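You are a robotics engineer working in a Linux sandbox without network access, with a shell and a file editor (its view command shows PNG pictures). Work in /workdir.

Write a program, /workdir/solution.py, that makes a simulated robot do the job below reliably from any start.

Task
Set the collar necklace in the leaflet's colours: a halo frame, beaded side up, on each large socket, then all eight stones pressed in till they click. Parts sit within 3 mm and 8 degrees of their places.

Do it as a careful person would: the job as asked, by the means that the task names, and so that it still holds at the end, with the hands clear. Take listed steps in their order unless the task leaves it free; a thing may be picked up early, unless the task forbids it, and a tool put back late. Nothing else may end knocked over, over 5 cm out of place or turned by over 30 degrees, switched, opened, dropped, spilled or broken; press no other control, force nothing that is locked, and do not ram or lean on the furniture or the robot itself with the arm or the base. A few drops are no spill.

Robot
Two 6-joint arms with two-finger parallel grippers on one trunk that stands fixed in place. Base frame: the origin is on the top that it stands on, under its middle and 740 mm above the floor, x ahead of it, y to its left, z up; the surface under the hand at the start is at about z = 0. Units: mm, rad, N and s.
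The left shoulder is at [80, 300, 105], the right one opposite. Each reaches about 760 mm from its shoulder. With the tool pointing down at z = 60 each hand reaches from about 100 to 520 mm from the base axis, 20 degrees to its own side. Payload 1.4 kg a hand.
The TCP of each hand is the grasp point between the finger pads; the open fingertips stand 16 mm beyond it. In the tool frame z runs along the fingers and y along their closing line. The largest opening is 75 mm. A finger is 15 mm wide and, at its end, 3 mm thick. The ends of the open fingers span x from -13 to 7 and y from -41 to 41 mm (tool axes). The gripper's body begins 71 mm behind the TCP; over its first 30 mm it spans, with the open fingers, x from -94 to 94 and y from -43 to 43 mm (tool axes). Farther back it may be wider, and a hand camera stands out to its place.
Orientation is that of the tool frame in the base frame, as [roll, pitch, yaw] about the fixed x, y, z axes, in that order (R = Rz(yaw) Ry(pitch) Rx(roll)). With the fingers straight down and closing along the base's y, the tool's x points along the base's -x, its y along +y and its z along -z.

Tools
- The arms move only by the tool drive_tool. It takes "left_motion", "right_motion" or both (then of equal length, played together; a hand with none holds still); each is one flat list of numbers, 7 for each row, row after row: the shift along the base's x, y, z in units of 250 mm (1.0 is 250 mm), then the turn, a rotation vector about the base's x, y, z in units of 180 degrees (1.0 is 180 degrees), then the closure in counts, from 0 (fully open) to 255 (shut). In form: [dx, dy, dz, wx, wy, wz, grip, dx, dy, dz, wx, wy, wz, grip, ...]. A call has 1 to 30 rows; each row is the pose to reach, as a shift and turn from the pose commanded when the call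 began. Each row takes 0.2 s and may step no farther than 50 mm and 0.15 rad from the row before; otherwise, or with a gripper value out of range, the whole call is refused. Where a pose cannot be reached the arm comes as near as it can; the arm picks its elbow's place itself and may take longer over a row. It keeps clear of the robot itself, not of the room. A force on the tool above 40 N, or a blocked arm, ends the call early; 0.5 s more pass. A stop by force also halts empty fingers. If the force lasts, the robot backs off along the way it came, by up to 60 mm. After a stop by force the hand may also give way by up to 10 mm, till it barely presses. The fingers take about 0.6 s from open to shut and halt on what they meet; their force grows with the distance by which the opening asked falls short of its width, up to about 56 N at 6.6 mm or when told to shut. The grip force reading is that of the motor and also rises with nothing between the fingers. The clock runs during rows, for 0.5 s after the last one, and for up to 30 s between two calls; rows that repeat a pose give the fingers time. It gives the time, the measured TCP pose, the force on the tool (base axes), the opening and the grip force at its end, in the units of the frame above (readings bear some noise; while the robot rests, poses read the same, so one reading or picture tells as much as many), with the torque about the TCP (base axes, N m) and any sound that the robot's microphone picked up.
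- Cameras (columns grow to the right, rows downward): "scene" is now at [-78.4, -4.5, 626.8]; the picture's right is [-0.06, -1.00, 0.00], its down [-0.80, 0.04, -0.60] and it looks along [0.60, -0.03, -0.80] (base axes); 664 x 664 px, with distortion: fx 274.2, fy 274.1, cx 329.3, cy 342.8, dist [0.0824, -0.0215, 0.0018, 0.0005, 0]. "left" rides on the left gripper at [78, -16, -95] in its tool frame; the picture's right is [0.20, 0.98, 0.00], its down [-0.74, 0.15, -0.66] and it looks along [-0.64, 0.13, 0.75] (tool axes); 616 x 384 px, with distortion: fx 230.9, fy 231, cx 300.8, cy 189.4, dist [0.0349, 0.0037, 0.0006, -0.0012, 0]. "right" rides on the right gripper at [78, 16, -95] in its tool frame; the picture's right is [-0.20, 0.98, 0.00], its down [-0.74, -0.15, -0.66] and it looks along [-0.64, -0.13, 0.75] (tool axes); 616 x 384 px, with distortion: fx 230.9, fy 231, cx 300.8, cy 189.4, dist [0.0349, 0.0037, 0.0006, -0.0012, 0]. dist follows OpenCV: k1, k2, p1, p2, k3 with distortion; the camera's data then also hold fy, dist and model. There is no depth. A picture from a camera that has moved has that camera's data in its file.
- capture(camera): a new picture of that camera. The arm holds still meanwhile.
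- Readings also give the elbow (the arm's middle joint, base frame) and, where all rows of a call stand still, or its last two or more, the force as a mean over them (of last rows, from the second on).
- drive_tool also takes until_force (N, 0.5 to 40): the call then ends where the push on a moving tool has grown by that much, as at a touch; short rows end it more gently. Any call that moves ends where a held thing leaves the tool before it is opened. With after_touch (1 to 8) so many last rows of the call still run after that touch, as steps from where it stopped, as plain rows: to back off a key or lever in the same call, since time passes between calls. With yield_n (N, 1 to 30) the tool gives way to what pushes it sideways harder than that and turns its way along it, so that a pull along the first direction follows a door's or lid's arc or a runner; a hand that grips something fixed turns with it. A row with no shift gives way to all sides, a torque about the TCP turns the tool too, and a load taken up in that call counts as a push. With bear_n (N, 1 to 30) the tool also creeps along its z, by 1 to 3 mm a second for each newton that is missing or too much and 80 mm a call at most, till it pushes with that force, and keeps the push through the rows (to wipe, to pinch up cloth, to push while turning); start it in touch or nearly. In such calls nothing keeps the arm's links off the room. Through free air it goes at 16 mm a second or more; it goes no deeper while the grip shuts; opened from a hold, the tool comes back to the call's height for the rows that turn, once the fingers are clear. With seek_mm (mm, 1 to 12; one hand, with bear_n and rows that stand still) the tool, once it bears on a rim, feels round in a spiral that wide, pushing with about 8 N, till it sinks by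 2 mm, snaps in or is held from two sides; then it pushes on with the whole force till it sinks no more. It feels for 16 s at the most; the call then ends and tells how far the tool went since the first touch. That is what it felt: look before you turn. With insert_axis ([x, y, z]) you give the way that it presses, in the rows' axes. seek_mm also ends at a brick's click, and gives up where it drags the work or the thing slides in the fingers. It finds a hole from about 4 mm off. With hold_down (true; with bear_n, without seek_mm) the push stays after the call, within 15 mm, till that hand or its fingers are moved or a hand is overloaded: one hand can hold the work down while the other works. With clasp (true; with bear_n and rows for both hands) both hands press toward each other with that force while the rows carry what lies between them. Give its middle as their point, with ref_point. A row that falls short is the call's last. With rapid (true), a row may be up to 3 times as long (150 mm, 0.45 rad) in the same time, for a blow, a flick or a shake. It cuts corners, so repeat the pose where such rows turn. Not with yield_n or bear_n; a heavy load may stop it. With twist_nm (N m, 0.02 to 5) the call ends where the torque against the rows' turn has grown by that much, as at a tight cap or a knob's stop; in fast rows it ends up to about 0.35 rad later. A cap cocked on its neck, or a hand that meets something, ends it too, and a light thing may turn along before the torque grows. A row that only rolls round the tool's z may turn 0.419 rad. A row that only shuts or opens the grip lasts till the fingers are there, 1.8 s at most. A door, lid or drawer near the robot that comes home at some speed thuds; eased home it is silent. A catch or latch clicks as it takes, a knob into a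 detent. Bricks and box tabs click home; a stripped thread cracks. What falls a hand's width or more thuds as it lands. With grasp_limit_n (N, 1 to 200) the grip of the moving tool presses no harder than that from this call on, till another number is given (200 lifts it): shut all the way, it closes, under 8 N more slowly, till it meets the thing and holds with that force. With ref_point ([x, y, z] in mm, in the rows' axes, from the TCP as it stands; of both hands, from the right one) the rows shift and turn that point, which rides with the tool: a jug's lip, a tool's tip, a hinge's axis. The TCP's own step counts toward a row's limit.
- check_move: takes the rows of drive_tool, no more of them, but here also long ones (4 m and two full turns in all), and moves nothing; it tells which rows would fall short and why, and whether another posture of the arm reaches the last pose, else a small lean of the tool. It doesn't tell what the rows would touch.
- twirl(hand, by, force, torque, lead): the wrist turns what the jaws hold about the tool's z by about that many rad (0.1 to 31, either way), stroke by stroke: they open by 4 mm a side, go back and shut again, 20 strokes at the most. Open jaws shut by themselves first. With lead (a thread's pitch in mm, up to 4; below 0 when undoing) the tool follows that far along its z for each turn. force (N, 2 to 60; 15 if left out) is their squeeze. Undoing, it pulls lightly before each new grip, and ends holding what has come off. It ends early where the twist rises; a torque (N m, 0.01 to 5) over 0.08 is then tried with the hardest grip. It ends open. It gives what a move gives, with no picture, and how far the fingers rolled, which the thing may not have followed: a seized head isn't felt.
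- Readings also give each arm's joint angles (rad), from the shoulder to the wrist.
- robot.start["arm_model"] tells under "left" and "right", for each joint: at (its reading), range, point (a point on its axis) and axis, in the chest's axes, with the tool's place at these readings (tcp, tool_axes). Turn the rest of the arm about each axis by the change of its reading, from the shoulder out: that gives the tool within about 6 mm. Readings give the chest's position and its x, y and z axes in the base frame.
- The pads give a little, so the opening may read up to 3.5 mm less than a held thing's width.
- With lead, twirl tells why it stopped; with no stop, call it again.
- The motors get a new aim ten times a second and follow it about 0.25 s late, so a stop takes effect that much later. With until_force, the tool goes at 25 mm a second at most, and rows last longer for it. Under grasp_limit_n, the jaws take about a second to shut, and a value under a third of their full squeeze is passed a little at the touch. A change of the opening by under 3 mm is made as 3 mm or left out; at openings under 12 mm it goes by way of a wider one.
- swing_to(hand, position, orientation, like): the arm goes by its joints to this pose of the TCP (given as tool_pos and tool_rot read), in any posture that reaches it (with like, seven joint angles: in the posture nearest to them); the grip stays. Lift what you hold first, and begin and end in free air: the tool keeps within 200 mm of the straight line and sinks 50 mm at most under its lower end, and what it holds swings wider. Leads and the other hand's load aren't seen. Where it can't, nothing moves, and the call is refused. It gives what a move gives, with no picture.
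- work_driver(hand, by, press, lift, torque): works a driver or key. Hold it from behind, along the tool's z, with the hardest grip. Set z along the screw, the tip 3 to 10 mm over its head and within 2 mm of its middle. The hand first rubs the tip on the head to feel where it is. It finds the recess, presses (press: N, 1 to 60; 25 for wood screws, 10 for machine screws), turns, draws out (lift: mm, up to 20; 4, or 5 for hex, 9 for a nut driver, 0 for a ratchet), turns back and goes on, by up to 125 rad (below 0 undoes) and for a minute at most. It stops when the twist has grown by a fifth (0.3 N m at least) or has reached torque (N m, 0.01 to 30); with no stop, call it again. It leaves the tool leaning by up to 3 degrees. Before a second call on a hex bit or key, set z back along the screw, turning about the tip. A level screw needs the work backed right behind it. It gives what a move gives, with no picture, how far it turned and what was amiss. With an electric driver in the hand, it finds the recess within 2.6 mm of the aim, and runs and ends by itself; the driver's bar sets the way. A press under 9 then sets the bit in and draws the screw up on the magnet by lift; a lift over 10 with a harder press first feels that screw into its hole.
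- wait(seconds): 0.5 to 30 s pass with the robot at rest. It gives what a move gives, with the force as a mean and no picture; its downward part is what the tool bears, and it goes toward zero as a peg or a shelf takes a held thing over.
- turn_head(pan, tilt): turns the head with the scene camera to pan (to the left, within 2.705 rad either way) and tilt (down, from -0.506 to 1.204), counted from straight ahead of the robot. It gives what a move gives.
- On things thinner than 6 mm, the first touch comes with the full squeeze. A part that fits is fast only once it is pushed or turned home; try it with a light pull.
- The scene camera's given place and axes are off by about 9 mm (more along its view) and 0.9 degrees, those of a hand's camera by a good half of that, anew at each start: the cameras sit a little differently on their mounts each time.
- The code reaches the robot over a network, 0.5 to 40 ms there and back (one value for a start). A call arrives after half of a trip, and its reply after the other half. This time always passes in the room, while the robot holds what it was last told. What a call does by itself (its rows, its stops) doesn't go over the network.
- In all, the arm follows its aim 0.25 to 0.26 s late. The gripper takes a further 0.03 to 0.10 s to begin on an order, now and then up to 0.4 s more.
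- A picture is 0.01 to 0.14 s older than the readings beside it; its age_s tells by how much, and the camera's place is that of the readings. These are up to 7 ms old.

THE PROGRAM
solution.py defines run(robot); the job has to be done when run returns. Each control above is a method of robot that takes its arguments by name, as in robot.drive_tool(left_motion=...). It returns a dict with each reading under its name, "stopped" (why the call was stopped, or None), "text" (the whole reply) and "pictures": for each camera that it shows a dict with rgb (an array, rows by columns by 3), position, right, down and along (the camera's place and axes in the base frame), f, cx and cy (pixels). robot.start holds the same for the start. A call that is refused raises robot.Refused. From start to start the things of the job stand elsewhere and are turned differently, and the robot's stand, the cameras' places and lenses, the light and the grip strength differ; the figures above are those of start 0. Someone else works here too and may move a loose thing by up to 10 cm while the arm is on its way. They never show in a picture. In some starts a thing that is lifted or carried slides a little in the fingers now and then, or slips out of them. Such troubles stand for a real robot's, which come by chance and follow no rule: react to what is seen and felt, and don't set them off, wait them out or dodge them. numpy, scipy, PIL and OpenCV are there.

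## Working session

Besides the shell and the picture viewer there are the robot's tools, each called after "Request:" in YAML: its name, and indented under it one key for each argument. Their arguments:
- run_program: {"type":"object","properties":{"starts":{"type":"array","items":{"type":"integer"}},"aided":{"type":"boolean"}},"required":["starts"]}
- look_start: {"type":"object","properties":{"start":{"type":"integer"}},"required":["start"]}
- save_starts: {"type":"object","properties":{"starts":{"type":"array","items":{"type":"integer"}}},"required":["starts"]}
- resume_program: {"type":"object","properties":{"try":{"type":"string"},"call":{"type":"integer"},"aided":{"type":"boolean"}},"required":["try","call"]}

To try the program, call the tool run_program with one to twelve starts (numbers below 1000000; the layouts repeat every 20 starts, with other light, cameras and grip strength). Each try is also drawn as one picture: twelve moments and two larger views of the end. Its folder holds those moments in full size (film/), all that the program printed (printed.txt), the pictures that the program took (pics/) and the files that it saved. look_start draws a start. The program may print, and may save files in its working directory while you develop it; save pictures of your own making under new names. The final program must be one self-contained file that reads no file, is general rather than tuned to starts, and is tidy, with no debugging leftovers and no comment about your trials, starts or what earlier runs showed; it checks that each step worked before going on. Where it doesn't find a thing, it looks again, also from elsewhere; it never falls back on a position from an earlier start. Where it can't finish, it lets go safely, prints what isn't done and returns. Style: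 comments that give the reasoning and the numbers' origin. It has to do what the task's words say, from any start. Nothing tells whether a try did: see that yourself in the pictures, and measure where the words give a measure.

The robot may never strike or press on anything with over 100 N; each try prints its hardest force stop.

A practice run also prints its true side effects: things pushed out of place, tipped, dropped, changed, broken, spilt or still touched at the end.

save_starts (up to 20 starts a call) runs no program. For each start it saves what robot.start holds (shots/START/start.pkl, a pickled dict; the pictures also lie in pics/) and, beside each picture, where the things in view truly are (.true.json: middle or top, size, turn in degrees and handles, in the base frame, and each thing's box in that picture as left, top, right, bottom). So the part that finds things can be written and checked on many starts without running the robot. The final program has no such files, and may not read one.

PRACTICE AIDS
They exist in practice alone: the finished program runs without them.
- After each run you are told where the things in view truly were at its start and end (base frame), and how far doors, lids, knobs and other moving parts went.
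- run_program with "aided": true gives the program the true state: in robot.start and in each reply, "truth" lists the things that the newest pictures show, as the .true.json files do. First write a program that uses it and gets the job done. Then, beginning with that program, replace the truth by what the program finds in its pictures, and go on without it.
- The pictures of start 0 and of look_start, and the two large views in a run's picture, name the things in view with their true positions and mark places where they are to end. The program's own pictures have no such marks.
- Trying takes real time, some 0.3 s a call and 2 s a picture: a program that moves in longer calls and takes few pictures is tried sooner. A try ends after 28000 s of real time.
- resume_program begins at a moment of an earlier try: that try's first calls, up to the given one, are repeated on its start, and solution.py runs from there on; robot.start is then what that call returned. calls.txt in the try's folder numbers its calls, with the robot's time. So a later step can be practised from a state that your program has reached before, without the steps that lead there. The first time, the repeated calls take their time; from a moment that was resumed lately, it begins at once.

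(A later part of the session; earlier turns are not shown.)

```bash
cd /workdir && cat src/00*.py src/10_base.py src/20_model.py
```

```text
from collections import Counter
from copy import copy
from dataclasses import dataclass, replace

import cv2
import numpy as np
from scipy.ndimage import gaussian_filter1d
from scipy.optimize import linear_sum_assignment
from scipy.spatial.transform import Rotation

DEG = np.pi / 180
UP = np.array([0.0, 0.0, 1.0])
CUBE = np.array([(x, y, z) for x in (-1, 1) for y in (-1, 1) for z in (-1, 1)], float)


class Trouble(Exception):
    """A step didn't work; the message says what was seen or felt."""


# ---------------------------------------------------------------- geometry

def unit(v):
    v = np.asarray(v, float)
    return v / np.maximum(np.linalg.norm(v, axis=-1, keepdims=True), 1e-12)


def norm(v):
    return np.linalg.norm(v, axis=-1)


def rot(w):
    return cv2.Rodrigues(np.array(w, float))[0]


def pose(R=np.eye(3), p=(0, 0, 0)):
    T = np.eye(4)
    T[:3, :3], T[:3, 3] = R, p
    return T


def flat_pose(x, y, yaw):
    return pose(rot(yaw * UP), (x, y, 0))


def apply(T, points):
    return np.asarray(points, float) @ T[:3, :3].T + T[:3, 3]


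def nudge(T, twist):
    """T shifted by twist[:3] and turned about its own origin by twist[3:]."""
    return pose(rot(twist[3:6]) @ T[:3, :3], T[:3, 3] + twist[:3])


def gap(goal, T):
    """The twist that nudges T to goal."""
    turn = Rotation.from_matrix(goal[:3, :3] @ T[:3, :3].T).as_rotvec()
    return np.r_[goal[:3, 3] - T[:3, 3], turn]


def down(yaw, lean=0.0):
    """Tool axes with the fingers down and the camera looking towards yaw.

    A positive lean tips the hand's body that way too, about the closing line.
    """
    return rot(yaw * UP) @ rot([0, lean, 0]) @ np.diag([-1.0, 1.0, -1.0])


def heading(angle):
    return np.stack([np.cos(angle), np.sin(angle), np.zeros_like(angle)], -1)


def tilt_of(axis):
    return np.arccos(np.clip(axis[2], -1, 1))


# ------------------------------------------------------------------ cameras

class View:
    """A picture with its lens and its camera's pose T."""

    def __init__(self, picture):
        self.rgb = np.asarray(picture["rgb"], np.float32)
        self.focal = np.array([picture["f"], picture.get("fy", picture["f"])])
        self.centre = np.array([picture["cx"], picture["cy"]])
        self.dist = np.array(picture.get("dist", np.zeros(5)), float)
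        u, _, vt = np.linalg.svd(np.c_[picture["right"], picture["down"], picture["along"]])
        self.T = pose(u @ vt, picture["position"])
        self.clear = np.ones(self.rgb.shape[:2], np.uint8)   # 0 where the hand hides the scene
        self.hidden = []                                     # balls round parts that hide edges
        self.placed = False                                  # whether landmarks have borne T out

    @property
    def eye(self):
        return self.T[:3, 3]

    def project(self, points):
        """Pixels of points; those behind the camera or far outside its field land at -1000."""
        c = (np.asarray(points, float) - self.eye) @ self.T[:3, :3]
        x, y = np.moveaxis(c[..., :2] / np.maximum(c[..., 2:], 1e-3), -1, 0)
        r = np.minimum(x * x + y * y, 4.0)
        k1, k2, p1, p2, k3 = self.dist
        g = 1 + r * (k1 + r * (k2 + r * k3))
        uv = np.stack([x * g + 2 * p1 * x * y + p2 * (r + 2 * x * x),
                       y * g + p1 * (r + 2 * y * y) + 2 * p2 * x * y], -1)
        return np.where((c[..., 2:] > 1) & (r[..., None] < 4), uv * self.focal + self.centre, -1e3)

    def rays(self, uv):
        K = np.array([[self.focal[0], 0, self.centre[0]], [0, self.focal[1], self.centre[1]], [0, 0, 1]])
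        n = cv2.undistortPoints(np.array(uv, float).reshape(-1, 1, 2), K, self.dist).reshape(-1, 2)
        return unit(np.c_[n, np.ones(len(n))] @ self.T[:3, :3].T)

    def sample(self, uv, image=None, how=cv2.INTER_LINEAR):
        uv = np.atleast_2d(uv).astype(np.float32)
        grid = uv if uv.ndim == 3 else uv[:, None]
        out = cv2.remap(self.rgb if image is None else image, grid[..., 0], grid[..., 1], how)
        return out if uv.ndim == 3 else out[:, 0]

    def sees(self, points):
        return self.sample(self.project(points), self.clear, cv2.INTER_NEAREST) > 0

    def blank(self, corners):
        """Mark the hull of the corners as not clear."""
        # Straight lines bend in the lens, so the corners are joined by points in between.
        share = np.linspace(0, 1, 9)[:, None, None, None]
        uv = self.project(corners[None] * share + corners[:, None] * (1 - share)).reshape(-1, 2)
        uv = np.round(uv[uv[:, 0] > -999]).astype(np.int32)
        if len(uv):
            cv2.fillConvexPoly(self.clear, cv2.convexHull(uv), 0)

    def plan(self, xs, ys, z):
        """The plane at height z as seen from above, and where it is in view."""
        uv = self.project(np.stack(np.broadcast_arrays(xs[:, None], ys[None], z), -1))
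        return self.sample(uv), self.sample(uv, self.clear, cv2.INTER_NEAREST) > 0

    def edges(self, points, tangents, channel, reach):
        """Look for an edge across each model point, up to reach pixels off.

        The edge is one where the colour channel (weights of R, G, B) falls from the tangent's
        left to its right. Gives the offsets (pixels), how a shift of the point would change
        them (pixels per mm), and the edge's step (0 where there is none).
        """
        uv = self.project(points)
        along = unit(self.project(points + 0.05 * tangents) - uv)
        out = np.c_[-along[:, 1], along[:, 0]]
        steps = np.arange(-reach - 2, reach + 2.01, 0.25)
        lines = uv[:, None] + steps[:, None] * out[:, None]
        colours = self.sample(lines, how=cv2.INTER_CUBIC)
        level = (colours * np.asarray(channel, np.float32).reshape(-1, 1, 3)).sum(2)
        fall = -4 * gaussian_filter1d(level, 2, axis=1, order=1)
        i, j = np.arange(len(uv)), fall[:, 8:-8].argmax(1) + 8
        a, b, c = fall[i, j - 1], fall[i, j], fall[i, j + 1]
        offset = steps[j] + 0.125 * (a - c) / np.minimum(a - 2 * b + c, -1e-6)
        found = (j > 8) & (j < len(steps) - 9) & (b > 2.5 + 0.04 * colours[i, j].max(1))
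        for side in (-8, 8):
            found &= self.sample(lines[i, j + side], self.clear, cv2.INTER_NEAREST) > 0
        slope = np.stack([((self.project(points + 0.05 * e) - uv) * out).sum(1) for e in np.eye(3)], 1)
        return offset * found, np.where(found[:, None], slope / 0.05, 0), b * found


def twist_rows(points, slope, origin):
    """How the edge offsets change with a twist of the model about origin."""
    return np.c_[slope, np.cross(points - origin, slope)]


def robust_step(rows, offsets, information, pull, reach):
    """One step of a fit to edges, under a Gaussian prior whose mean lies at pull.

    Edges are taken as good to half a pixel; false ones are weighed down ever more strictly.
    Gives the step, its information matrix and the offsets that remain.
    """
    step = np.zeros(len(pull))
    for scale in reach * np.array([1.0, 0.6, 0.4, 0.3, 0.25, 0.25]):
        weight = 1 / (1 + ((offsets - rows @ step) / scale) ** 2) ** 2 / max(0.5, scale / 2) ** 2
        total = information + rows.T @ (rows * weight[:, None])
        step = np.linalg.solve(total, information @ pull + rows.T @ (weight * offsets))
    return step, total, offsets - rows @ step


# ------------------------------------------------------- the kit's measures
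# All in mm, measured by fitting these outlines to hand camera pictures. The job is worked in
# the board's frame: the origin on the table under its middle, x away from the robot.

BOARD_HALF = np.array([145.0, 250.0])
BOARD_Z, RIM_Z = 8.0, 12.0
POSTS = np.array([(20, 135), (20, 191), (-36, 191), (20, -135), (20, -191)], float)
POST_R, POST_Z = 5.73, 18.0                    # the white posts that the frames come on
HOLDERS = [(x, y, 6.38, 3.07) for x, y in [(-36, 135), (-92, 135), (-36, -135), (-36, -191), (-92, -135)]]
HOLDERS += [(x, y, 5.05, 2.24) for x, y in [(-92, 191), (-92, -191), (76, -135)]]   # x, y, radius, bore
HOLDER_Z = 14.5
RIM_WIDTH = 6.0
LEAFLET_X, LEAFLET_LEAN = 168.0, 31.5 * DEG     # its lower edge behind the board, and how it leans back

# The collar's frame has its origin in the middle of the neck ring; its sockets lie on two arcs
# towards -x, listed from +y to -y (from left to right for the robot).
COLLAR_ON_BOARD = (30.0, 0.0)
PLATE_Z, SOCKET_Z = 10.3, 14.0
CLICK_DEPTH = 4.1                              # of a stud's tip under its socket's top, once home
NECK_R, BAND_R = 59.16, 66.74
LARGE_AT, LARGE_ARC, LARGE_LOBE = np.array([-54, -27, 0, 27, 54]) * DEG, 83.0, 16.66
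MINI_AT, MINI_ARC, MINI_LOBE, STEM = np.array([-19, 0, 19]) * DEG, 118.0, 10.69, 7.28
SOCKETS = np.r_[-LARGE_ARC * heading(LARGE_AT), -MINI_ARC * heading(MINI_AT)] + SOCKET_Z * UP

RED, BLUE, WARM = np.array([1.0, 0, 0]), np.array([0, 0, 1.0]), np.array([0.7, 0.3, 0])

# A finger's outline as its camera sees it: tool x, distance outward from the pad, tool z. It runs
# down the far edge, over the tip and up the outside; the ends lead on into the gripper's body.
FINGER = np.array([[-50.86, 2.31, -35.0], [-6.38, -0.45, 14.39], [4.95, 0.47, 16.96],
                   [6.19, 2.72, 16.37], [6.31, 7.58, -11.45], [6.35, 22.81, -48.0]])
TIP = np.array([-0.5, 0.0, 16.9])              # the middle between the fingers' ends


def placed(R, where, point=TIP):
    """The pose with axes R that has its point at where."""
    return pose(R, np.asarray(where, float) - R @ point)


def arc(centre, radius, first, last, z, count, inward=False):
    """Points and tangents of a level arc; its inside is the bright side unless inward."""
    a = np.linspace(first, last, count)
    points = np.r_[centre[:2], z] - radius * heading(a)
    return points, heading(a + (np.pi / 2 if inward else -np.pi / 2))


def joined(pieces):
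    return [np.concatenate(column) for column in zip(*pieces)]


def collar_outline():
    middle = np.zeros(2)
    pieces = [arc(middle, NECK_R, -148 * DEG, 148 * DEG, PLATE_Z, 100, inward=True)]
    for s in (1, -1):
        pieces.append(arc(middle, BAND_R, s * 74 * DEG, s * 148 * DEG, PLATE_Z, 28))
        for k, first, last, count in ((2, -5, 165, 22), (1, 20, 85, 8), (0, 37, 58, 3)):
            pieces.append(arc(SOCKETS[2 + s * k], LARGE_LOBE, s * first * DEG, s * last * DEG, PLATE_Z, count))
    for socket, a in zip(SOCKETS[5:], MINI_AT):
        pieces.append(arc(socket, MINI_LOBE, a - 120 * DEG, a + 120 * DEG, PLATE_Z, 20))
        for s in (1, -1):
            stem = -np.outer([101, 104, 107], heading(a)) + s * STEM * heading(a + np.pi / 2) + PLATE_Z * UP
            pieces.append((stem, np.tile(-s * heading(a), (3, 1))))
    return joined(pieces)


def board_marks():
    """The fixed white rings and posts, with the colour channel that shows each best."""
    pieces = []
    for x, y, radius, bore in HOLDERS:
        pieces.append((*arc((x, y), radius, 0, 330 * DEG, HOLDER_Z, 12), np.tile(RED, (12, 1))))
        pieces.append((*arc((x, y), bore, 0, 315 * DEG, HOLDER_Z, 8, inward=True), np.tile(RED, (8, 1))))
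    for post in POSTS:
        pieces.append((*arc(post, POST_R, 0, 330 * DEG, POST_Z, 12), np.tile(BLUE, (12, 1))))
    return joined(pieces)


def board_sides(eye):
    """The rim's top edges that stand against the table as seen from eye."""
    pieces = [(np.zeros((0, 3)),) * 3]
    for k in range(4):
        out, along = heading(k * np.pi / 2), heading((k - 1) * np.pi / 2)
        middle = out * BOARD_HALF[k % 2] + RIM_Z * UP
        if (middle - eye) @ out > 0:
            points = middle + np.outer(np.linspace(-0.96, 0.96, 30) * BOARD_HALF[1 - k % 2], along)
            pieces.append((points, np.tile(along, (30, 1)), np.tile(WARM, (30, 1))))
    return joined(pieces)


COLLAR_EDGE, BOARD_MARKS = collar_outline(), board_marks()


def on_collar(xy, margin=0.0):
    """Whether points of the collar's frame lie over its plate, widened by margin."""
    x, y = np.moveaxis(np.asarray(xy)[..., :2], -1, 0)
    r, a = np.hypot(x, y), np.abs(np.arctan2(y, -x))
    inside = (r > NECK_R - margin) & (r < np.where(a < 62 * DEG, 92, BAND_R) + margin) & (a < 152 * DEG)
    for k, socket in enumerate(SOCKETS):
        inside |= np.hypot(x - socket[0], y - socket[1]) < (LARGE_LOBE if k < 5 else MINI_LOBE) + margin
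    for b in MINI_AT:
        inside |= (np.abs(y * np.cos(b) - x * np.sin(b)) < STEM + margin) & (x < 0) & (r > 90) & (r < MINI_ARC)
    return inside


def finger_points(outline, side, opening):
    return (outline + [0, opening / 2, 0]) * [1, side, 1]


def finger_edges(opening, eye):
    """Points and tangents of both fingers' outlines in the tool's frame."""
    pieces = []
    for side in (1, -1):
        corners = finger_points(FINGER, side, opening)
        for k, count in enumerate((30, 3, 2, 14, 24)):
            # The pad's far edge is an outline only while the camera sees that pad.
            if k < 2 and opening / 2 - side * eye[1] < 2:
                continue
            a, b = corners[k:k + 2]
            margin = 0.08 if count > 3 else 0.3
            pieces.append((a + np.outer(np.linspace(margin, 1 - margin, count), b - a),
                           np.tile(side * unit(b - a), (count, 1))))
    return joined(pieces)


def hide_hand(view, opening):
    """Blank the gripper in a view that is posed in the tool's frame."""
    view.blank(np.array([[x, y, z] for x in (14, 20) for y in (-52, 52) for z in (-68, -100)]))
    pad = np.array([[-27, 0, -10], [6, 0, -11]])
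    root = np.array([[-75, 0, -62], [10, 0, -62], [11, 26, -56], [6, 26, -80], [-60, 26, -62]])
    for side in (1, -1):
        view.blank(finger_points(np.r_[FINGER[1:5], pad], side, opening))
        view.blank(finger_points(np.r_[FINGER[[0, 4, 5]], pad, root], side, opening))
    view.clear = cv2.erode(view.clear, np.ones((3, 3), np.uint8))


def fit_mount(views, openings, nominal):
    """The camera's true pose in the tool's frame, from the fingers that it sees."""
    information = np.diag(1 / np.array([6, 6, 6, 0.4 * DEG, 0.4 * DEG, 0.4 * DEG]) ** 2)
    mount = nominal
    for reach in (22, 14, 8, 4, 2, 1.5):
        rows, offsets = [], []
        for view, opening in zip(views, openings):
            view.T = mount
            points, tangents = finger_edges(opening, view.eye)
            offset, slope, step = view.edges(points, tangents, (0.3, 0.2, 0.5), reach)
            rows.append(-twist_rows(points, slope, view.eye)[step > 0])
            offsets.append(offset[step > 0])
        twist, _, rest = robust_step(np.concatenate(rows), np.concatenate(offsets), information,
                                     gap(nominal, mount), reach)
        mount = nudge(mount, twist)
    return mount, (np.abs(rest) < 0.5).sum() / len(views)
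cat: 'src/00*.py': No such file or directory
```

```bash
cd /workdir && cat src/30_arm.py
```

```text
# ---------------------------------------------------------------- the arms

JOINTS = [0, 1, 3, 4, 5, 6]          # the third of the seven readings is no joint
# Half widths of the joints' friction: a joint stays put till its order is that far ahead.
FRICTION = np.array([0.22, 0.85, 0.25, 0.2, 0.4, 0.3]) * DEG
STIFFNESS = np.array([80, 80, 80, 40, 10, 10]) * 1000.0    # N mm per rad, from pushes on the table
PLAY = 0.17 * DEG                    # half the play between a motor and its link

# What the readings don't tell about an arm, learnt from every picture of the board.
OFFSET, BASE, SLACK, SAG, WRIST, STRAY = (slice(0, 6), slice(6, 9), slice(9, 15), slice(15, 18),
                                          slice(18, 24), slice(24, 30))
DOUBT = np.r_[np.array([3, 2, 2, 2, 2, 2]) * DEG, 12, 12, 1.5, [0.08 * DEG] * 6, [0.3 * DEG] * 3,
              [0.7] * 3, [0.3 * DEG] * 3, [0.06 * DEG] * 6]


class Arm:
    """One arm. Its poses are those of the true tool in the board's frame."""

    def __init__(self, robot, side, board):
        self.robot, self.side = robot, side
        start = robot.start
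        model = start["arm_model"][side]
        chest = pose(np.transpose(start["chest axes"]), start["chest position"])
        self.zero = np.array(model["at"])[JOINTS]
        self.limits = np.array(model["range"])[JOINTS]
        self.axes = unit(np.array(model["axis"])[JOINTS] @ chest[:3, :3].T)
        self.pivots = apply(chest, np.array(model["point"])[JOINTS])
        self.home = chest @ pose(Rotation.from_matrix(np.transpose(model["tool_axes"])).as_matrix(), model["tcp"])
        self.forget(board)
        self.slack = np.zeros(6)
        self.q, self.grip, self.clicks = self.zero, 0, 0
        self.read(start)
        self.order = self.q.copy()       # the motors' aim, counted from the middle of their friction

        view = View(start["pictures"][side])
        self.mount = np.linalg.inv(self.chain(self.q)[0]) @ view.T
        self.mount, self.mount_edges = fit_mount([view], [self.opening], self.mount)

    # -- where it is

    def forget(self, board):
        """Begin to learn afresh, with the board at that pose in the base frame."""
        self.to_board = np.linalg.inv(board)
        self.foot = apply(self.to_board, self.pivots[0]) * [1, 1, 0]
        self.state, self.spread = np.zeros(len(DOUBT)), np.diag(DOUBT ** 2)
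        self.state[SLACK.start] = -PLAY

    def chain(self, q):
        """The tool's pose in the base frame by the arm model, its Jacobian and the joints' places."""
        T, axes, pivots = np.eye(4), [], []
        for axis, pivot, angle in zip(self.axes, self.pivots, q - self.zero):
            axes.append(T[:3, :3] @ axis)
            pivots.append(apply(T, pivot))
            turn = rot(axis * angle)
            T = T @ pose(turn, pivot - turn @ pivot)
        T, axes, pivots = T @ self.home, np.array(axes), np.array(pivots)
        return T, np.r_[np.cross(axes, T[:3, 3] - pivots).T, axes.T], pivots

    def true(self, q, slack=None):
        """The tool's true pose at readings q, and its derivatives by the state and by q."""
        x, slack = self.state, self.slack if slack is None else slack
        T, _, pivots = self.chain(q)
        # The hand's weight bends the three pitch joints by its lever about each.
        hand = (T[:3, 3] + pivots[5]) / 2
        lever = np.cross(hand - pivots[1:4], -UP) @ rot((q[0] - self.zero[0]) * UP) @ self.axes[1] / 300
        T, J, _ = self.chain(q + x[OFFSET] + x[STRAY] + x[SLACK] * slack + np.r_[0, x[SAG] * lever, 0, 0])
        T = self.to_board @ T @ nudge(np.eye(4), x[WRIST])
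        T[:3, 3] += x[BASE]
        J = np.kron(np.eye(2), self.to_board[:3, :3]) @ J
        H = np.c_[J, np.eye(6)[:, :3], J * slack, J[:, 1:4] * lever, np.kron(np.eye(2), T[:3, :3]), J]
        return T, H, J

    @property
    def tool(self):
        return self.true(self.q)[0]

    def read(self, reply):
        """Take in a reply's readings. The pose is read more finely than the joints, so use both."""
        self.reply = reply
        self.opening = reply[self.side + "_grip_width"]
        self.clicks += any(word in str(reply.get("heard")) for word in ("snap", "click"))
        q = np.array(reply[self.side + "_joint angles"])[JOINTS]
        T, J, _ = self.chain(q)
        told = pose(Rotation.from_euler("xyz", reply[self.side + "_tool_rot"]).as_matrix(),
                    reply[self.side + "_tool_pos"])
        weight = 1 / np.array([0.2, 0.2, 0.2, 0.001, 0.001, 0.001])
        A = J * weight[:, None]
        q = q + np.linalg.solve(A.T @ A + np.eye(6) / 0.001 ** 2, A.T @ (gap(told, T) * weight))
        moved, self.q = q - self.q, q
        self.slack = np.clip(self.slack + moved / PLAY, -1, 1)
        # The stray part of a joint's error is drawn anew as the joint moves.
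        keep = np.ones(len(DOUBT))
        keep[STRAY] = 0.9 * np.exp(-np.abs(moved) / (2 * DEG))
        self.state *= keep
        self.spread = self.spread * np.outer(keep, keep) + np.diag((1 - keep ** 2) * DOUBT ** 2)

    def doubt(self):
        """Covariance of the tool's pose."""
        H = self.true(self.q)[1]
        return H @ self.spread @ H.T

    @property
    def untaught(self):
        return np.trace(self.doubt()[:3, :3]) > 6 ** 2

    def learn(self, seen, covariance):
        """Kalman update by a picture: the tool's pose and covariance after the fit to its edges."""
        before = self.state.copy()
        for _ in range(3):
            T, H, _ = self.true(self.q)
            prior = H @ self.spread @ H.T
            gain = self.spread @ H.T @ np.linalg.inv(prior)
            self.state = before + gain @ (gap(seen, T) + H @ (self.state - before))
        self.spread = self.spread - gain @ (prior - covariance) @ gain.T
        self.spread = (self.spread + self.spread.T) / 2

    def solve(self, goal, seed=None):
        """Joint readings that put the tool at goal, or None where they lie out of range."""
        if seed is None:
            # Start from the elbow-up posture, turned towards the goal and rolled to its yaw.
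            aim = np.linalg.inv(self.to_board) @ goal
            to_wrist = apply(aim, (-44, 0, -165)) - self.pivots[0]
            bearing = np.arctan2(to_wrist[1], to_wrist[0])
            yaw = np.arctan2(-aim[0, 1], aim[1, 1])
            seed = np.r_[bearing, 0.55, 1.2, 1.4, np.pi / 2, (bearing - yaw + np.pi) % (2 * np.pi) - np.pi]
        q = np.array(seed, float)
        for _ in range(25):
            T, _, J = self.true(q, np.clip(self.slack + (q - self.q) / PLAY, -1, 1))
            step = np.linalg.lstsq(J, gap(goal, T), rcond=None)[0]
            q += step * min(1, 0.5 / max(np.abs(step).max(), 1e-9))
            if np.abs(step).max() < 3e-4:
                return q if self.room(q) > 0 else None
        return None

    def room(self, q):
        """The least way from q to a joint's limit, less what friction takes."""
        return (np.minimum(q - self.limits[:, 0], self.limits[:, 1] - q) - FRICTION - 0.7 * DEG).min()

    def hide(self, view, links):
        """Blank the first so many links in a view; each fits into a box of 110 mm."""
        T, _, pivots = self.chain(self.q + self.state[OFFSET])
        joints = np.r_[[self.foot], apply(self.to_board, np.r_[pivots[1:5], [T[:3, 3]]])]
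        for ends in list(zip(joints, joints[1:]))[:links]:
            view.blank(np.concatenate([end + 55 * CUBE for end in ends]))

    def capture(self):
        view = View(self.robot.capture(camera=self.side)["pictures"][self.side])
        view.T = self.mount
        hide_hand(view, self.opening)
        view.T = self.tool @ self.mount
        return view

    # -- moving

    def send(self, orders, opening=None, **options):
        """Send rows given as joint orders; gives the reply."""
        if opening is not None:
            self.grip = int(round(np.clip(255 * (1 - opening / 75), 0, 255)))
        steps = [self.order]
        for order in orders:
            # A row may span 50 mm and 0.15 rad; a longer one is cut up.
            stride = gap(self.chain(order)[0], self.chain(steps[-1])[0])
            count = int(max(norm(stride[:3]) / 42, norm(stride[3:]) / 0.13)) + 1
            steps += list(np.linspace(steps[-1], order, count + 1)[1:])
        for first in range(1, len(steps), 30):
            origin, rows = self.chain(self.order)[0], []
            for step in steps[first:first + 30]:
                twist = gap(self.chain(step)[0], origin)
                rows += [*map(float, twist[:3] / 250), *map(float, twist[3:] / np.pi), self.grip]
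            self.read(self.robot.drive_tool(**{self.side + "_motion": rows}, **options))
            self.order = step
            if self.reply["stopped"]:
                break
        return self.reply

    def follow(self, path, opening=None):
        """Take the joints along path, each order ahead of its joint by the friction."""
        path, first = np.array(path), self.q
        steps = np.diff(np.r_[[first], path], axis=0)
        moving = np.abs(path - first).max(0) > 0.03 * DEG
        way = np.sign(steps) * moving
        for i in range(1, len(way)):
            way[i] = np.where(np.abs(steps[i]) > 1e-5, way[i], way[i - 1])
        orders = list(path + way * FRICTION)
        reply = self.send(orders + orders[-1:], opening)
        event('follow',side=self.side,first=first,goal=path[-1],q=self.q,way=way[-1],last=self.slack,free=True,n=len(path))  #dbg
        self.settle(first, way[-1], reply["stopped"] is None)
        return reply

    def settle(self, first, way, whole):
        """After a move through free air, tell from the readings where the orders stand.

        A joint that moved trails its order by about the friction, so no error can pile up, whatever
        a stop has done to the order. Joints land some 0.2 degrees at random, so a short move's
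        lesson is taken only in part.
        """
        moved = np.abs(self.q - first)
        lead = np.clip(self.order - self.q, -FRICTION, FRICTION)
        lead = np.where((moved > 0.12 * DEG) & (way != 0), way * FRICTION, lead) * whole
        trust = np.where(moved > 2 * DEG, 0.75, 0.45) if whole else 1.0
        self.order += trust * (self.q + lead - self.order)

    def line(self, first, last, pace):
        """Joint path that takes the fingertips straight from first to last, softly at both ends."""
        here, goal = self.true(first)[0], self.true(last)[0]
        start, end = apply(here, TIP), apply(goal, TIP)
        length = max(norm(end - start) / pace, norm(gap(goal, here)[3:]) / 0.08, np.abs(last - first).max() / 0.09)
        count = int(np.ceil(length)) + (length > 1)
        path = []
        for share in np.arange(1, count) / count:
            share = 0.6 * share + 0.4 * share * share * (3 - 2 * share)
            # The joints' even way gives the turn, so the wrist never rolls through its limit.
            even = first + share * (last - first)
            T, tip = self.true(even)[0], start + share * (end - start)
            q = self.solve(placed(T[:3, :3], tip), even)
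            if q is None:
                # Round the arm's own foot: keep to the joints' way, but at the line's height.
                q = self.solve(placed(T[:3, :3], np.r_[apply(T, TIP)[:2], tip[2]]), even)
            path.append(even if q is None else q)
        return path + [last]

    def route(self, goals, pace):
        """Joint path through the poses in straight lines, at pace mm a row; None if out of reach."""
        path = [self.q]
        for goal in goals:
            near = norm(gap(goal, self.true(path[-1])[0])[3:]) < 0.3
            end = self.solve(goal, path[-1] if near else None)
            if end is None:
                return None
            path += self.line(path[-1], end, pace)
        return path[1:]

    def play(self, path, opening=None):
        if path is None:
            raise Trouble(f"the {self.side} hand can't reach where it should go")
        stopped = self.follow(path, opening)["stopped"]
        if stopped:
            raise Trouble(f"the {self.side} hand was stopped: {stopped}")

    def move(self, goal, opening=None, pace=12.0):
        self.play(self.route([goal], pace), opening)

    def levers(self, point):
        """How a point of the tool moves with each joint (mm per rad, a column for each)."""
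        T, _, J = self.true(self.q)
        return J[:3] + np.cross(J[3:].T, apply(T, point) - T[:3, 3]).T

    def trim(self, point, miss):
        """Shift a point of the tool by a few mm at most.

        Every joint that moves sticks and slips by some 0.3 degrees, so only base, shoulder and
        wrist pitch are used, and only those that have something to do. The steps add up on the
        orders till a stuck joint breaks loose.
        """
        levers, step = self.levers(point), np.zeros(6)
        step[[0, 1, 3]] = np.linalg.solve(levers[:, [0, 1, 3]], miss)
        step *= 0.8 * (np.abs(step) * norm(levers.T) > [0.25, 0.4, 0, 0.25, 0, 0])
        way = np.sign(step)
        order = self.order + step + way * np.maximum(0.5 * FRICTION - (self.order - self.q) * way, 0)
        self.send([np.clip(order, self.q - FRICTION - 1.5 * DEG, self.q + FRICTION + 1.5 * DEG)] * 2)

    def lower(self, point, depth):
        """Let the tool sink by the shoulder alone. What stops it is pushed by some 0.7 N for each mm left."""
        order, end = self.order.copy(), self.q[1] + FRICTION[1] - depth / self.levers(point)[2, 1]
        orders = [np.r_[order[0], shoulder, order[2:]] for shoulder in np.linspace(order[1], end, 5)[1:]]
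        self.send(orders + orders[-1:])

    def press(self, point, forces):
        """Push straight down at a point of the tool, harder by steps, till something clicks; then ease off."""
        rest, give, clicks = self.q, -self.levers(point)[2] / STIFFNESS, self.clicks
        for force in forces:
            order = rest + force * give + [0, FRICTION[1], 0, 0, 0, 0]
            stopped = self.send([(self.order + order) / 2, order, order])["stopped"]
            note('press',force,self.reply.get('heard'),apply(self.tool,point),self.reply[self.side+'_contact_force'],stopped)  #dbg
            if stopped or self.clicks > clicks:
                break
        self.send([(self.order + self.q) / 2, self.q, self.q])

    def open(self, opening):
        self.send([self.order] * 4, opening)

    def close(self):
        """Shut the fingers slowly till they touch, so as not to knock the part askew, and then hard."""
        self.send([self.order] * 8, 0, grasp_limit_n=6)
        note('soft',self.opening)  #dbg
        self.send([self.order] * 4, 0, grasp_limit_n=200)
```

```bash
cd /workdir && cat src/40_locate.py src/47_leaflet.py src/50_ground.py
```

```text
# ------------------------------------------------- finding board and collar

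def best_match(image, valid, shape, xs, ys, half, yaws, border=0):
    """Place and yaw at which shape(points), a pattern of plus and minus, fits a plan best.

    The pattern spans half to every side; its middle keeps border cells from the plan's ends.
    """
    pitch = xs[1] - xs[0]
    count = int(half / pitch)
    span = np.arange(-count, count + 1) * pitch
    grid = np.stack(np.broadcast_arrays(span[:, None], span[None], 0.0), -1)
    best = (-np.inf,)
    for yaw in yaws:
        pattern = shape(grid @ rot(yaw * UP)).astype(np.float32)
        score = cv2.filter2D((image * valid).astype(np.float32), -1, pattern / np.abs(pattern).sum(),
                             borderType=cv2.BORDER_CONSTANT)
        score = score[border:len(xs) - border, border:len(ys) - border]
        i, j = np.unravel_index(score.argmax(), score.shape)
        best = max(best, (score[i, j], xs[i + border], ys[j + border], yaw))
    return np.array(best[1:]), best[0]


def contrast(level, valid, width):
    """The logarithm of level over its mean round about, which takes out light and shade."""
    level, valid = np.log(level + 12), valid.astype(np.float32)
    mean = cv2.GaussianBlur(level * valid, (0, 0), width) / (cv2.GaussianBlur(valid, (0, 0), width) + 1e-3)
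    return np.clip(level - mean, -0.5, 0.5)


def match_collar(view, middle, within, yaws):
    xs, ys = (c + np.arange(-within - 135, within + 135, 1.5) for c in middle[:2])
    colours, valid = view.plan(xs, ys, PLATE_Z)

    def shape(points):
        plate = on_collar(points)
        border = on_collar(points, 7) & ~plate
        edge = plate & ~on_collar(points, -7)
        return edge / edge.sum() - border / border.sum()

    return best_match(contrast(colours[..., 0], valid, 8), valid, shape, xs, ys, 138, yaws, border=90)


def match_board(view):
    """The board's place in the base frame: a blue oblong that its table frames in warm colours."""
    xs, ys = np.arange(-50, 800, 4.0), np.arange(-750, 750, 4.0)
    colours, valid = view.plan(xs, ys, RIM_Z)
    blue = (colours[..., 2] - colours[..., 0]) / (colours[..., 2] + colours[..., 0] + 20)

    def shape(points):
        beyond = (np.abs(points[..., :2]) - BOARD_HALF).max(-1)
        return (np.abs(beyond) < 24) * -np.sign(beyond)

    return best_match(np.clip(blue, -0.15, 0.15), valid, shape, xs, ys, 320, np.arange(-30, 31, 2) * DEG)


def track(view, carrier, covariance, collar, collar_doubt, reaches, start=None):
    """Fit a view's pose and the collar's place to the edges of board and collar.

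    carrier is the pose that the camera rides on and covariance that pose's; collar is (x, y, yaw)
    with its doubt. Gives both anew, the carrier's covariance, and for the board and the collar
    how many edge points fit and how many should have been seen.
    """
    mount = np.linalg.inv(carrier) @ view.T
    information = np.zeros((9, 9))
    information[:6, :6], information[6:, 6:] = np.linalg.inv(covariance), np.diag(np.power(collar_doubt, -2.0))
    T, place = start or (carrier, collar)
    for reach in reaches:
        view.T = T @ mount
        lying = flat_pose(*place)
        loose = apply(lying, COLLAR_EDGE[0]), COLLAR_EDGE[1] @ lying[:3, :3].T
        points, tangents, channels = joined([(*loose, np.tile(RED, (len(loose[0]), 1))),
                                             BOARD_MARKS, board_sides(view.eye)])
        of_collar = np.arange(len(points)) < len(loose[0])
        offset, slope, step = view.edges(points, tangents, channels, reach)
        shown = view.sees(points)
        for centre, radius in view.hidden:
            shown &= norm(np.cross(unit(points - view.eye), centre - view.eye)) > radius
        slope = slope * shown[:, None]
        rows = np.c_[-twist_rows(points, slope, T[:3, 3]),
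                     twist_rows(points, slope, lying[:3, 3])[:, [0, 1, 5]] * of_collar[:, None]]
        twist, total, rest = robust_step(rows, offset, information, np.r_[gap(carrier, T), collar - place], reach)
        T, place = nudge(T, twist), place + twist[6:]
    view.T = T @ mount
    fits = shown & (step > 0) & (np.abs(rest) < 0.6)
    counts = [((fits & group).sum(), (shown & group).sum()) for group in (~of_collar, of_collar)]
    return T, place, np.linalg.inv(total)[:6, :6], counts


def find_board(picture):
    """From a scene picture: the board's pose in the base frame, the view in the board's frame, the collar."""
    view = View(picture)
    told = view.T
    view.T = np.linalg.inv(flat_pose(*match_board(view)[0])) @ told
    collar, _ = match_collar(view, COLLAR_ON_BOARD, 110, np.arange(-30, 31, 5) * DEG)
    covariance = np.diag(np.r_[15, 15, 15, [1.5 * DEG] * 3] ** 2)
    _, collar, _, counts = track(view, view.T, covariance, collar, (5, 5, 3 * DEG), (5, 4, 3, 2, 1.5))
    if min(fit / max(shown, 1) for fit, shown in counts) < 0.55:
        return None
    view.placed = True
    # The camera is better placed by the board than by its own data; those only say where the
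    # board lies on the level table: the yaw, and the spot under the camera.
    turn = told[:3, :3] @ view.T[:3, :3].T
    yaw = np.arctan2(turn[1, 0] - turn[0, 1], turn[0, 0] + turn[1, 1])
    return flat_pose(*(told[:3, 3] - rot(yaw * UP) @ view.eye)[:2], yaw), view, collar


def locate(arm, view, collar, collar_doubt):
    """Place a hand's view by the board and the collar, and teach the arm what was learnt.

    Gives the collar's place, or None where the collar doesn't show as it should.
    """
    carrier, covariance = arm.tool, arm.doubt()
    rough = arm.untaught
    start, reaches = None, (5, 3, 2, 1.5)
    if rough:
        # Too far off for edges: shift the arm till the collar lies where it is known to lie.
        found, _ = match_collar(view, collar, 50, collar[2] + np.arange(-9, 10, 3) * DEG)
        start = flat_pose(*collar) @ np.linalg.inv(flat_pose(*found)) @ carrier, collar
        reaches = (12, 10, 8, 6, 4, 3, 2, 1.5)
    T, place, after, counts = track(view, carrier, covariance, collar, collar_doubt, reaches, start)
    (board_fit, board_shown), (collar_fit, collar_shown) = counts
    if not rough and collar_shown > 60 and collar_fit < 0.45 * collar_shown:
        # The collar is loose and may have been moved: search for it afresh.
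        view.T = carrier @ arm.mount
        found, _ = match_collar(view, collar, 110, collar[2] + np.arange(-60, 61, 4) * DEG)
        again = track(view, carrier, covariance, found, (4, 4, 4 * DEG), (8, 5, 3, 2, 1.5))
        note('collar search',collar_fit,collar_shown,found,again[3])  #dbg
        if again[3][1][0] > max(1.3 * collar_fit, 50):
            T, place, after, counts = again
            (board_fit, board_shown), (collar_fit, collar_shown) = counts
    view.placed = board_fit + collar_fit > max(0.35 * (board_shown + collar_shown), 100 if rough else 20)
    event('locate',side=arm.side,gap=gap(T,carrier),counts=counts,place=place,placed=view.placed,T=T)  #dbg
    if view.placed:
        arm.learn(T, after)
    view.T = arm.tool @ arm.mount
    return place if view.placed and collar_fit > max(40, 0.4 * collar_shown) else None



# ------------------------------------------------------- reading the leaflet

LEAFLET = pose(rot([0, LEAFLET_LEAN - np.pi / 2, 0]), (LEAFLET_X, 0, 0))     # its x runs up the page
PANEL = np.array([70.0, -135.0, 0.0])       # the last panel, "from above", is at the lower right


def read_leaflet(view):
    """The colours of the five frames and of the eight stones, by socket; None if they don't show."""
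    pitch = 0.75
    xs, ys = (c + np.arange(-110, 110, pitch) for c in PANEL[:2])
    page = np.stack(np.broadcast_arrays(xs[:, None], ys[None], 0.0), -1)
    uv = view.project(apply(LEAFLET, page))
    rgb, valid = view.sample(uv), view.sample(uv, view.clear, cv2.INTER_NEAREST) > 0
    ink = -contrast(rgb[..., 1], valid, 14)

    def match(scale):
        def shape(points):
            plate = on_collar(points / scale)
            border = on_collar(points / scale, 9) & ~plate
            return plate / plate.sum() - border / border.sum()

        return (*best_match(ink, valid, shape, xs, ys, 140 * scale, [0.0], border=60), scale)

    place, fit, scale = max(map(match, np.arange(0.48, 0.63, 0.01)), key=lambda m: m[1])

    def colour(centre, radii):
        points = (centre + np.concatenate([r * heading(np.arange(20) * np.pi / 10) for r in radii])) * [1, 1, 0]
        points = apply(LEAFLET @ flat_pose(*place), points * scale)
        return np.median(view.sample(view.project(points)), 0) if view.sees(points).mean() > 0.8 else np.nan * UP

    # The paper inside the neck ring gives the light's colour. Print is some 30 % paler than the parts.
    paper = colour(np.array([-20.0, 0, 0]), (10, 20, 30))
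    light = paper / paper[1]
    domes = np.array([chroma(colour(s, (1, 2.5) if k >= 5 else (2, 5)) / light) for k, s in enumerate(SOCKETS)])
    rings = np.array([chroma(colour(s, (12, 13, 14)) / light) for s in SOCKETS[:5]])
    note('leaflet',place,fit,scale,domes.ravel(),rings.ravel())  #dbg
    if fit < 0.12 or np.isnan(domes).any() or np.isnan(rings).any():
        return None
    sizes = [[name for name in STONES if STONES[name] is LARGE]] * 5 + [["red", "white"]] * 3
    stones = [min(names, key=lambda name: norm(hue - 0.7 * np.array(PALETTE[name])))
              for hue, names in zip(domes, sizes)]
    # Blur gives a ring a tenth of its stone's colour. Apart from that, the printed gold lacks
    # 15 to 35 % of blue and the black under 7 %.
    lack = (0.1 * domes[:5] - rings)[:, 1]
    return ["gold" if value > 0.11 else "black" for value in lack], stones

# ------------------------------------------------------- room for the hands

class Ground:
    """A height map of everything that a hand could touch, in cells of 1 mm."""
    LOW, CELLS = np.array([-480.0, -640.0]), (860, 1280)

    def __init__(self, collar, robot_parts, parts=()):
        xs, ys = (low + np.arange(count) for low, count in zip(self.LOW, self.CELLS))
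        beyond = np.maximum(np.abs(xs)[:, None] - BOARD_HALF[0], np.abs(ys) - BOARD_HALF[1])
        self.z = np.where(beyond > 0, 0, np.where(beyond > -RIM_WIDTH, RIM_Z, BOARD_Z)).astype(np.float32)
        self.z += np.maximum(xs - LEAFLET_X + 4, 0)[:, None] / np.tan(LEAFLET_LEAN)
        lying = flat_pose(*collar)
        cells = np.round(collar[:2] - self.LOW).astype(int) + np.mgrid[-135:136, -135:136].reshape(2, -1).T
        cells = cells[on_collar((cells + self.LOW - collar[:2]) @ lying[:2, :2])]
        self.z[tuple(cells.T)] = np.maximum(self.z[tuple(cells.T)], PLATE_Z)
        self.flat = self.z.copy()
        discs = [(*p[:2], 4.5, SOCKET_Z) for p in apply(lying, SOCKETS)]
        discs += [(*p, POST_R, POST_Z) for p in POSTS] + [(x, y, r, HOLDER_Z) for x, y, r, _ in HOLDERS]
        discs += [(*p.centre[:2], p.shape.radius, p.top) for p in parts] + robot_parts
        self.robot_parts = robot_parts
        for x, y, radius, z in discs:
            rows, columns = (np.flatnonzero(np.abs(d) <= radius) for d in (xs - x, ys - y))
            inside = np.hypot(xs[rows, None] - x, ys[columns] - y) <= radius
            self.z[np.ix_(rows, columns)] = np.maximum(self.z[np.ix_(rows, columns)], z * inside)
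        self.wide = {0: self.z}

    def height(self, points, margin=0, layer=None):
        """The highest thing within margin of each point."""
        if margin not in self.wide:
            disc = cv2.getStructuringElement(cv2.MORPH_ELLIPSE, (2 * margin + 1,) * 2)
            self.wide[margin] = cv2.dilate(self.z, disc)
        cell = np.clip(np.round(np.asarray(points)[..., :2] - self.LOW), 0, np.array(self.CELLS) - 1).astype(int)
        return (self.wide[margin] if layer is None else layer)[cell[..., 0], cell[..., 1]]

    def support(self, points):
        """The height of the table, the board or the collar's plate."""
        return self.height(points, layer=self.flat)

    def open(self, points):
        """Whether a part could lie there: between the mast and the leaflet, and not within the robot."""
        return np.all([points[..., 0] < LEAFLET_X - 8, points[..., 0] > self.robot_parts[0][0] + 20]
                      + [norm(points[..., :2] - (x, y)) > radius + 8 for x, y, radius, _ in self.robot_parts], 0)

    def edges(self):
        """Points on all that the map knows to show an edge, the ruler at the near rim and the leaflet's foot."""
        marked = (cv2.morphologyEx(self.z, cv2.MORPH_GRADIENT, np.ones((2, 2))) > 1.9) | (self.z > self.flat)
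        marked &= self.z < 40
        x, y = (-self.LOW).astype(int)
        marked[x - 137:x - 131, y - 240:y + 240] = marked[x + int(LEAFLET_X) - 5:x + int(LEAFLET_X) + 5] = True
        top, foot = (way(self.z, np.ones((3, 3)))[marked] for way in (cv2.dilate, cv2.erode))
        return np.concatenate([np.c_[np.argwhere(marked) + self.LOW, z] for z in (top, (top + foot) / 2, foot)])

    def depth(self, points, margin=0):
        return (self.height(points, margin) - points[..., 2]).max()

    def crowding(self, T, shut, opening):
        """The cost of a pose for a hand that opens between two widths; infinite where it would hit."""
        if self.depth(apply(T, BODY), 8) > -3:
            return np.inf
        fingers = apply(T, finger_cloud(shut, opening))
        depths = np.array([self.depth(fingers, margin) for margin in (0, 1, 2, 4)])
        return np.inf if depths[0] > 1.2 else np.clip(depths - 0.3, 0, 1.5) @ [3.0, 2.0, 1.0, 0.3]


def finger_cloud(shut, opening):
    """Points on both fingers as they move between two widths."""
    points = []
    for z, far, thick in ((16.5, -5.5, 3.0), (12, -9, 3.7), (6, -14, 4.7), (-11, -30, 7.6), (-35, -51, 17.5)):
        xs, ys = np.linspace(far, 6.2, 7), np.linspace(shut / 2, opening / 2 + thick, 4)
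        points.append(np.stack(np.broadcast_arrays(xs[:, None], np.r_[ys, -ys], z), -1).reshape(-1, 3))
    return np.concatenate(points)


# The gripper's body as the robot's data give it, and the wrist behind it.
BODY = np.array([(x, y, z) for x in np.linspace(-94, 94, 9) for y in np.linspace(-43, 43, 5) for z in (-71, -101)]
                + [(x, y, -170) for x in (-50, 50) for y in (-45, 45)])
```

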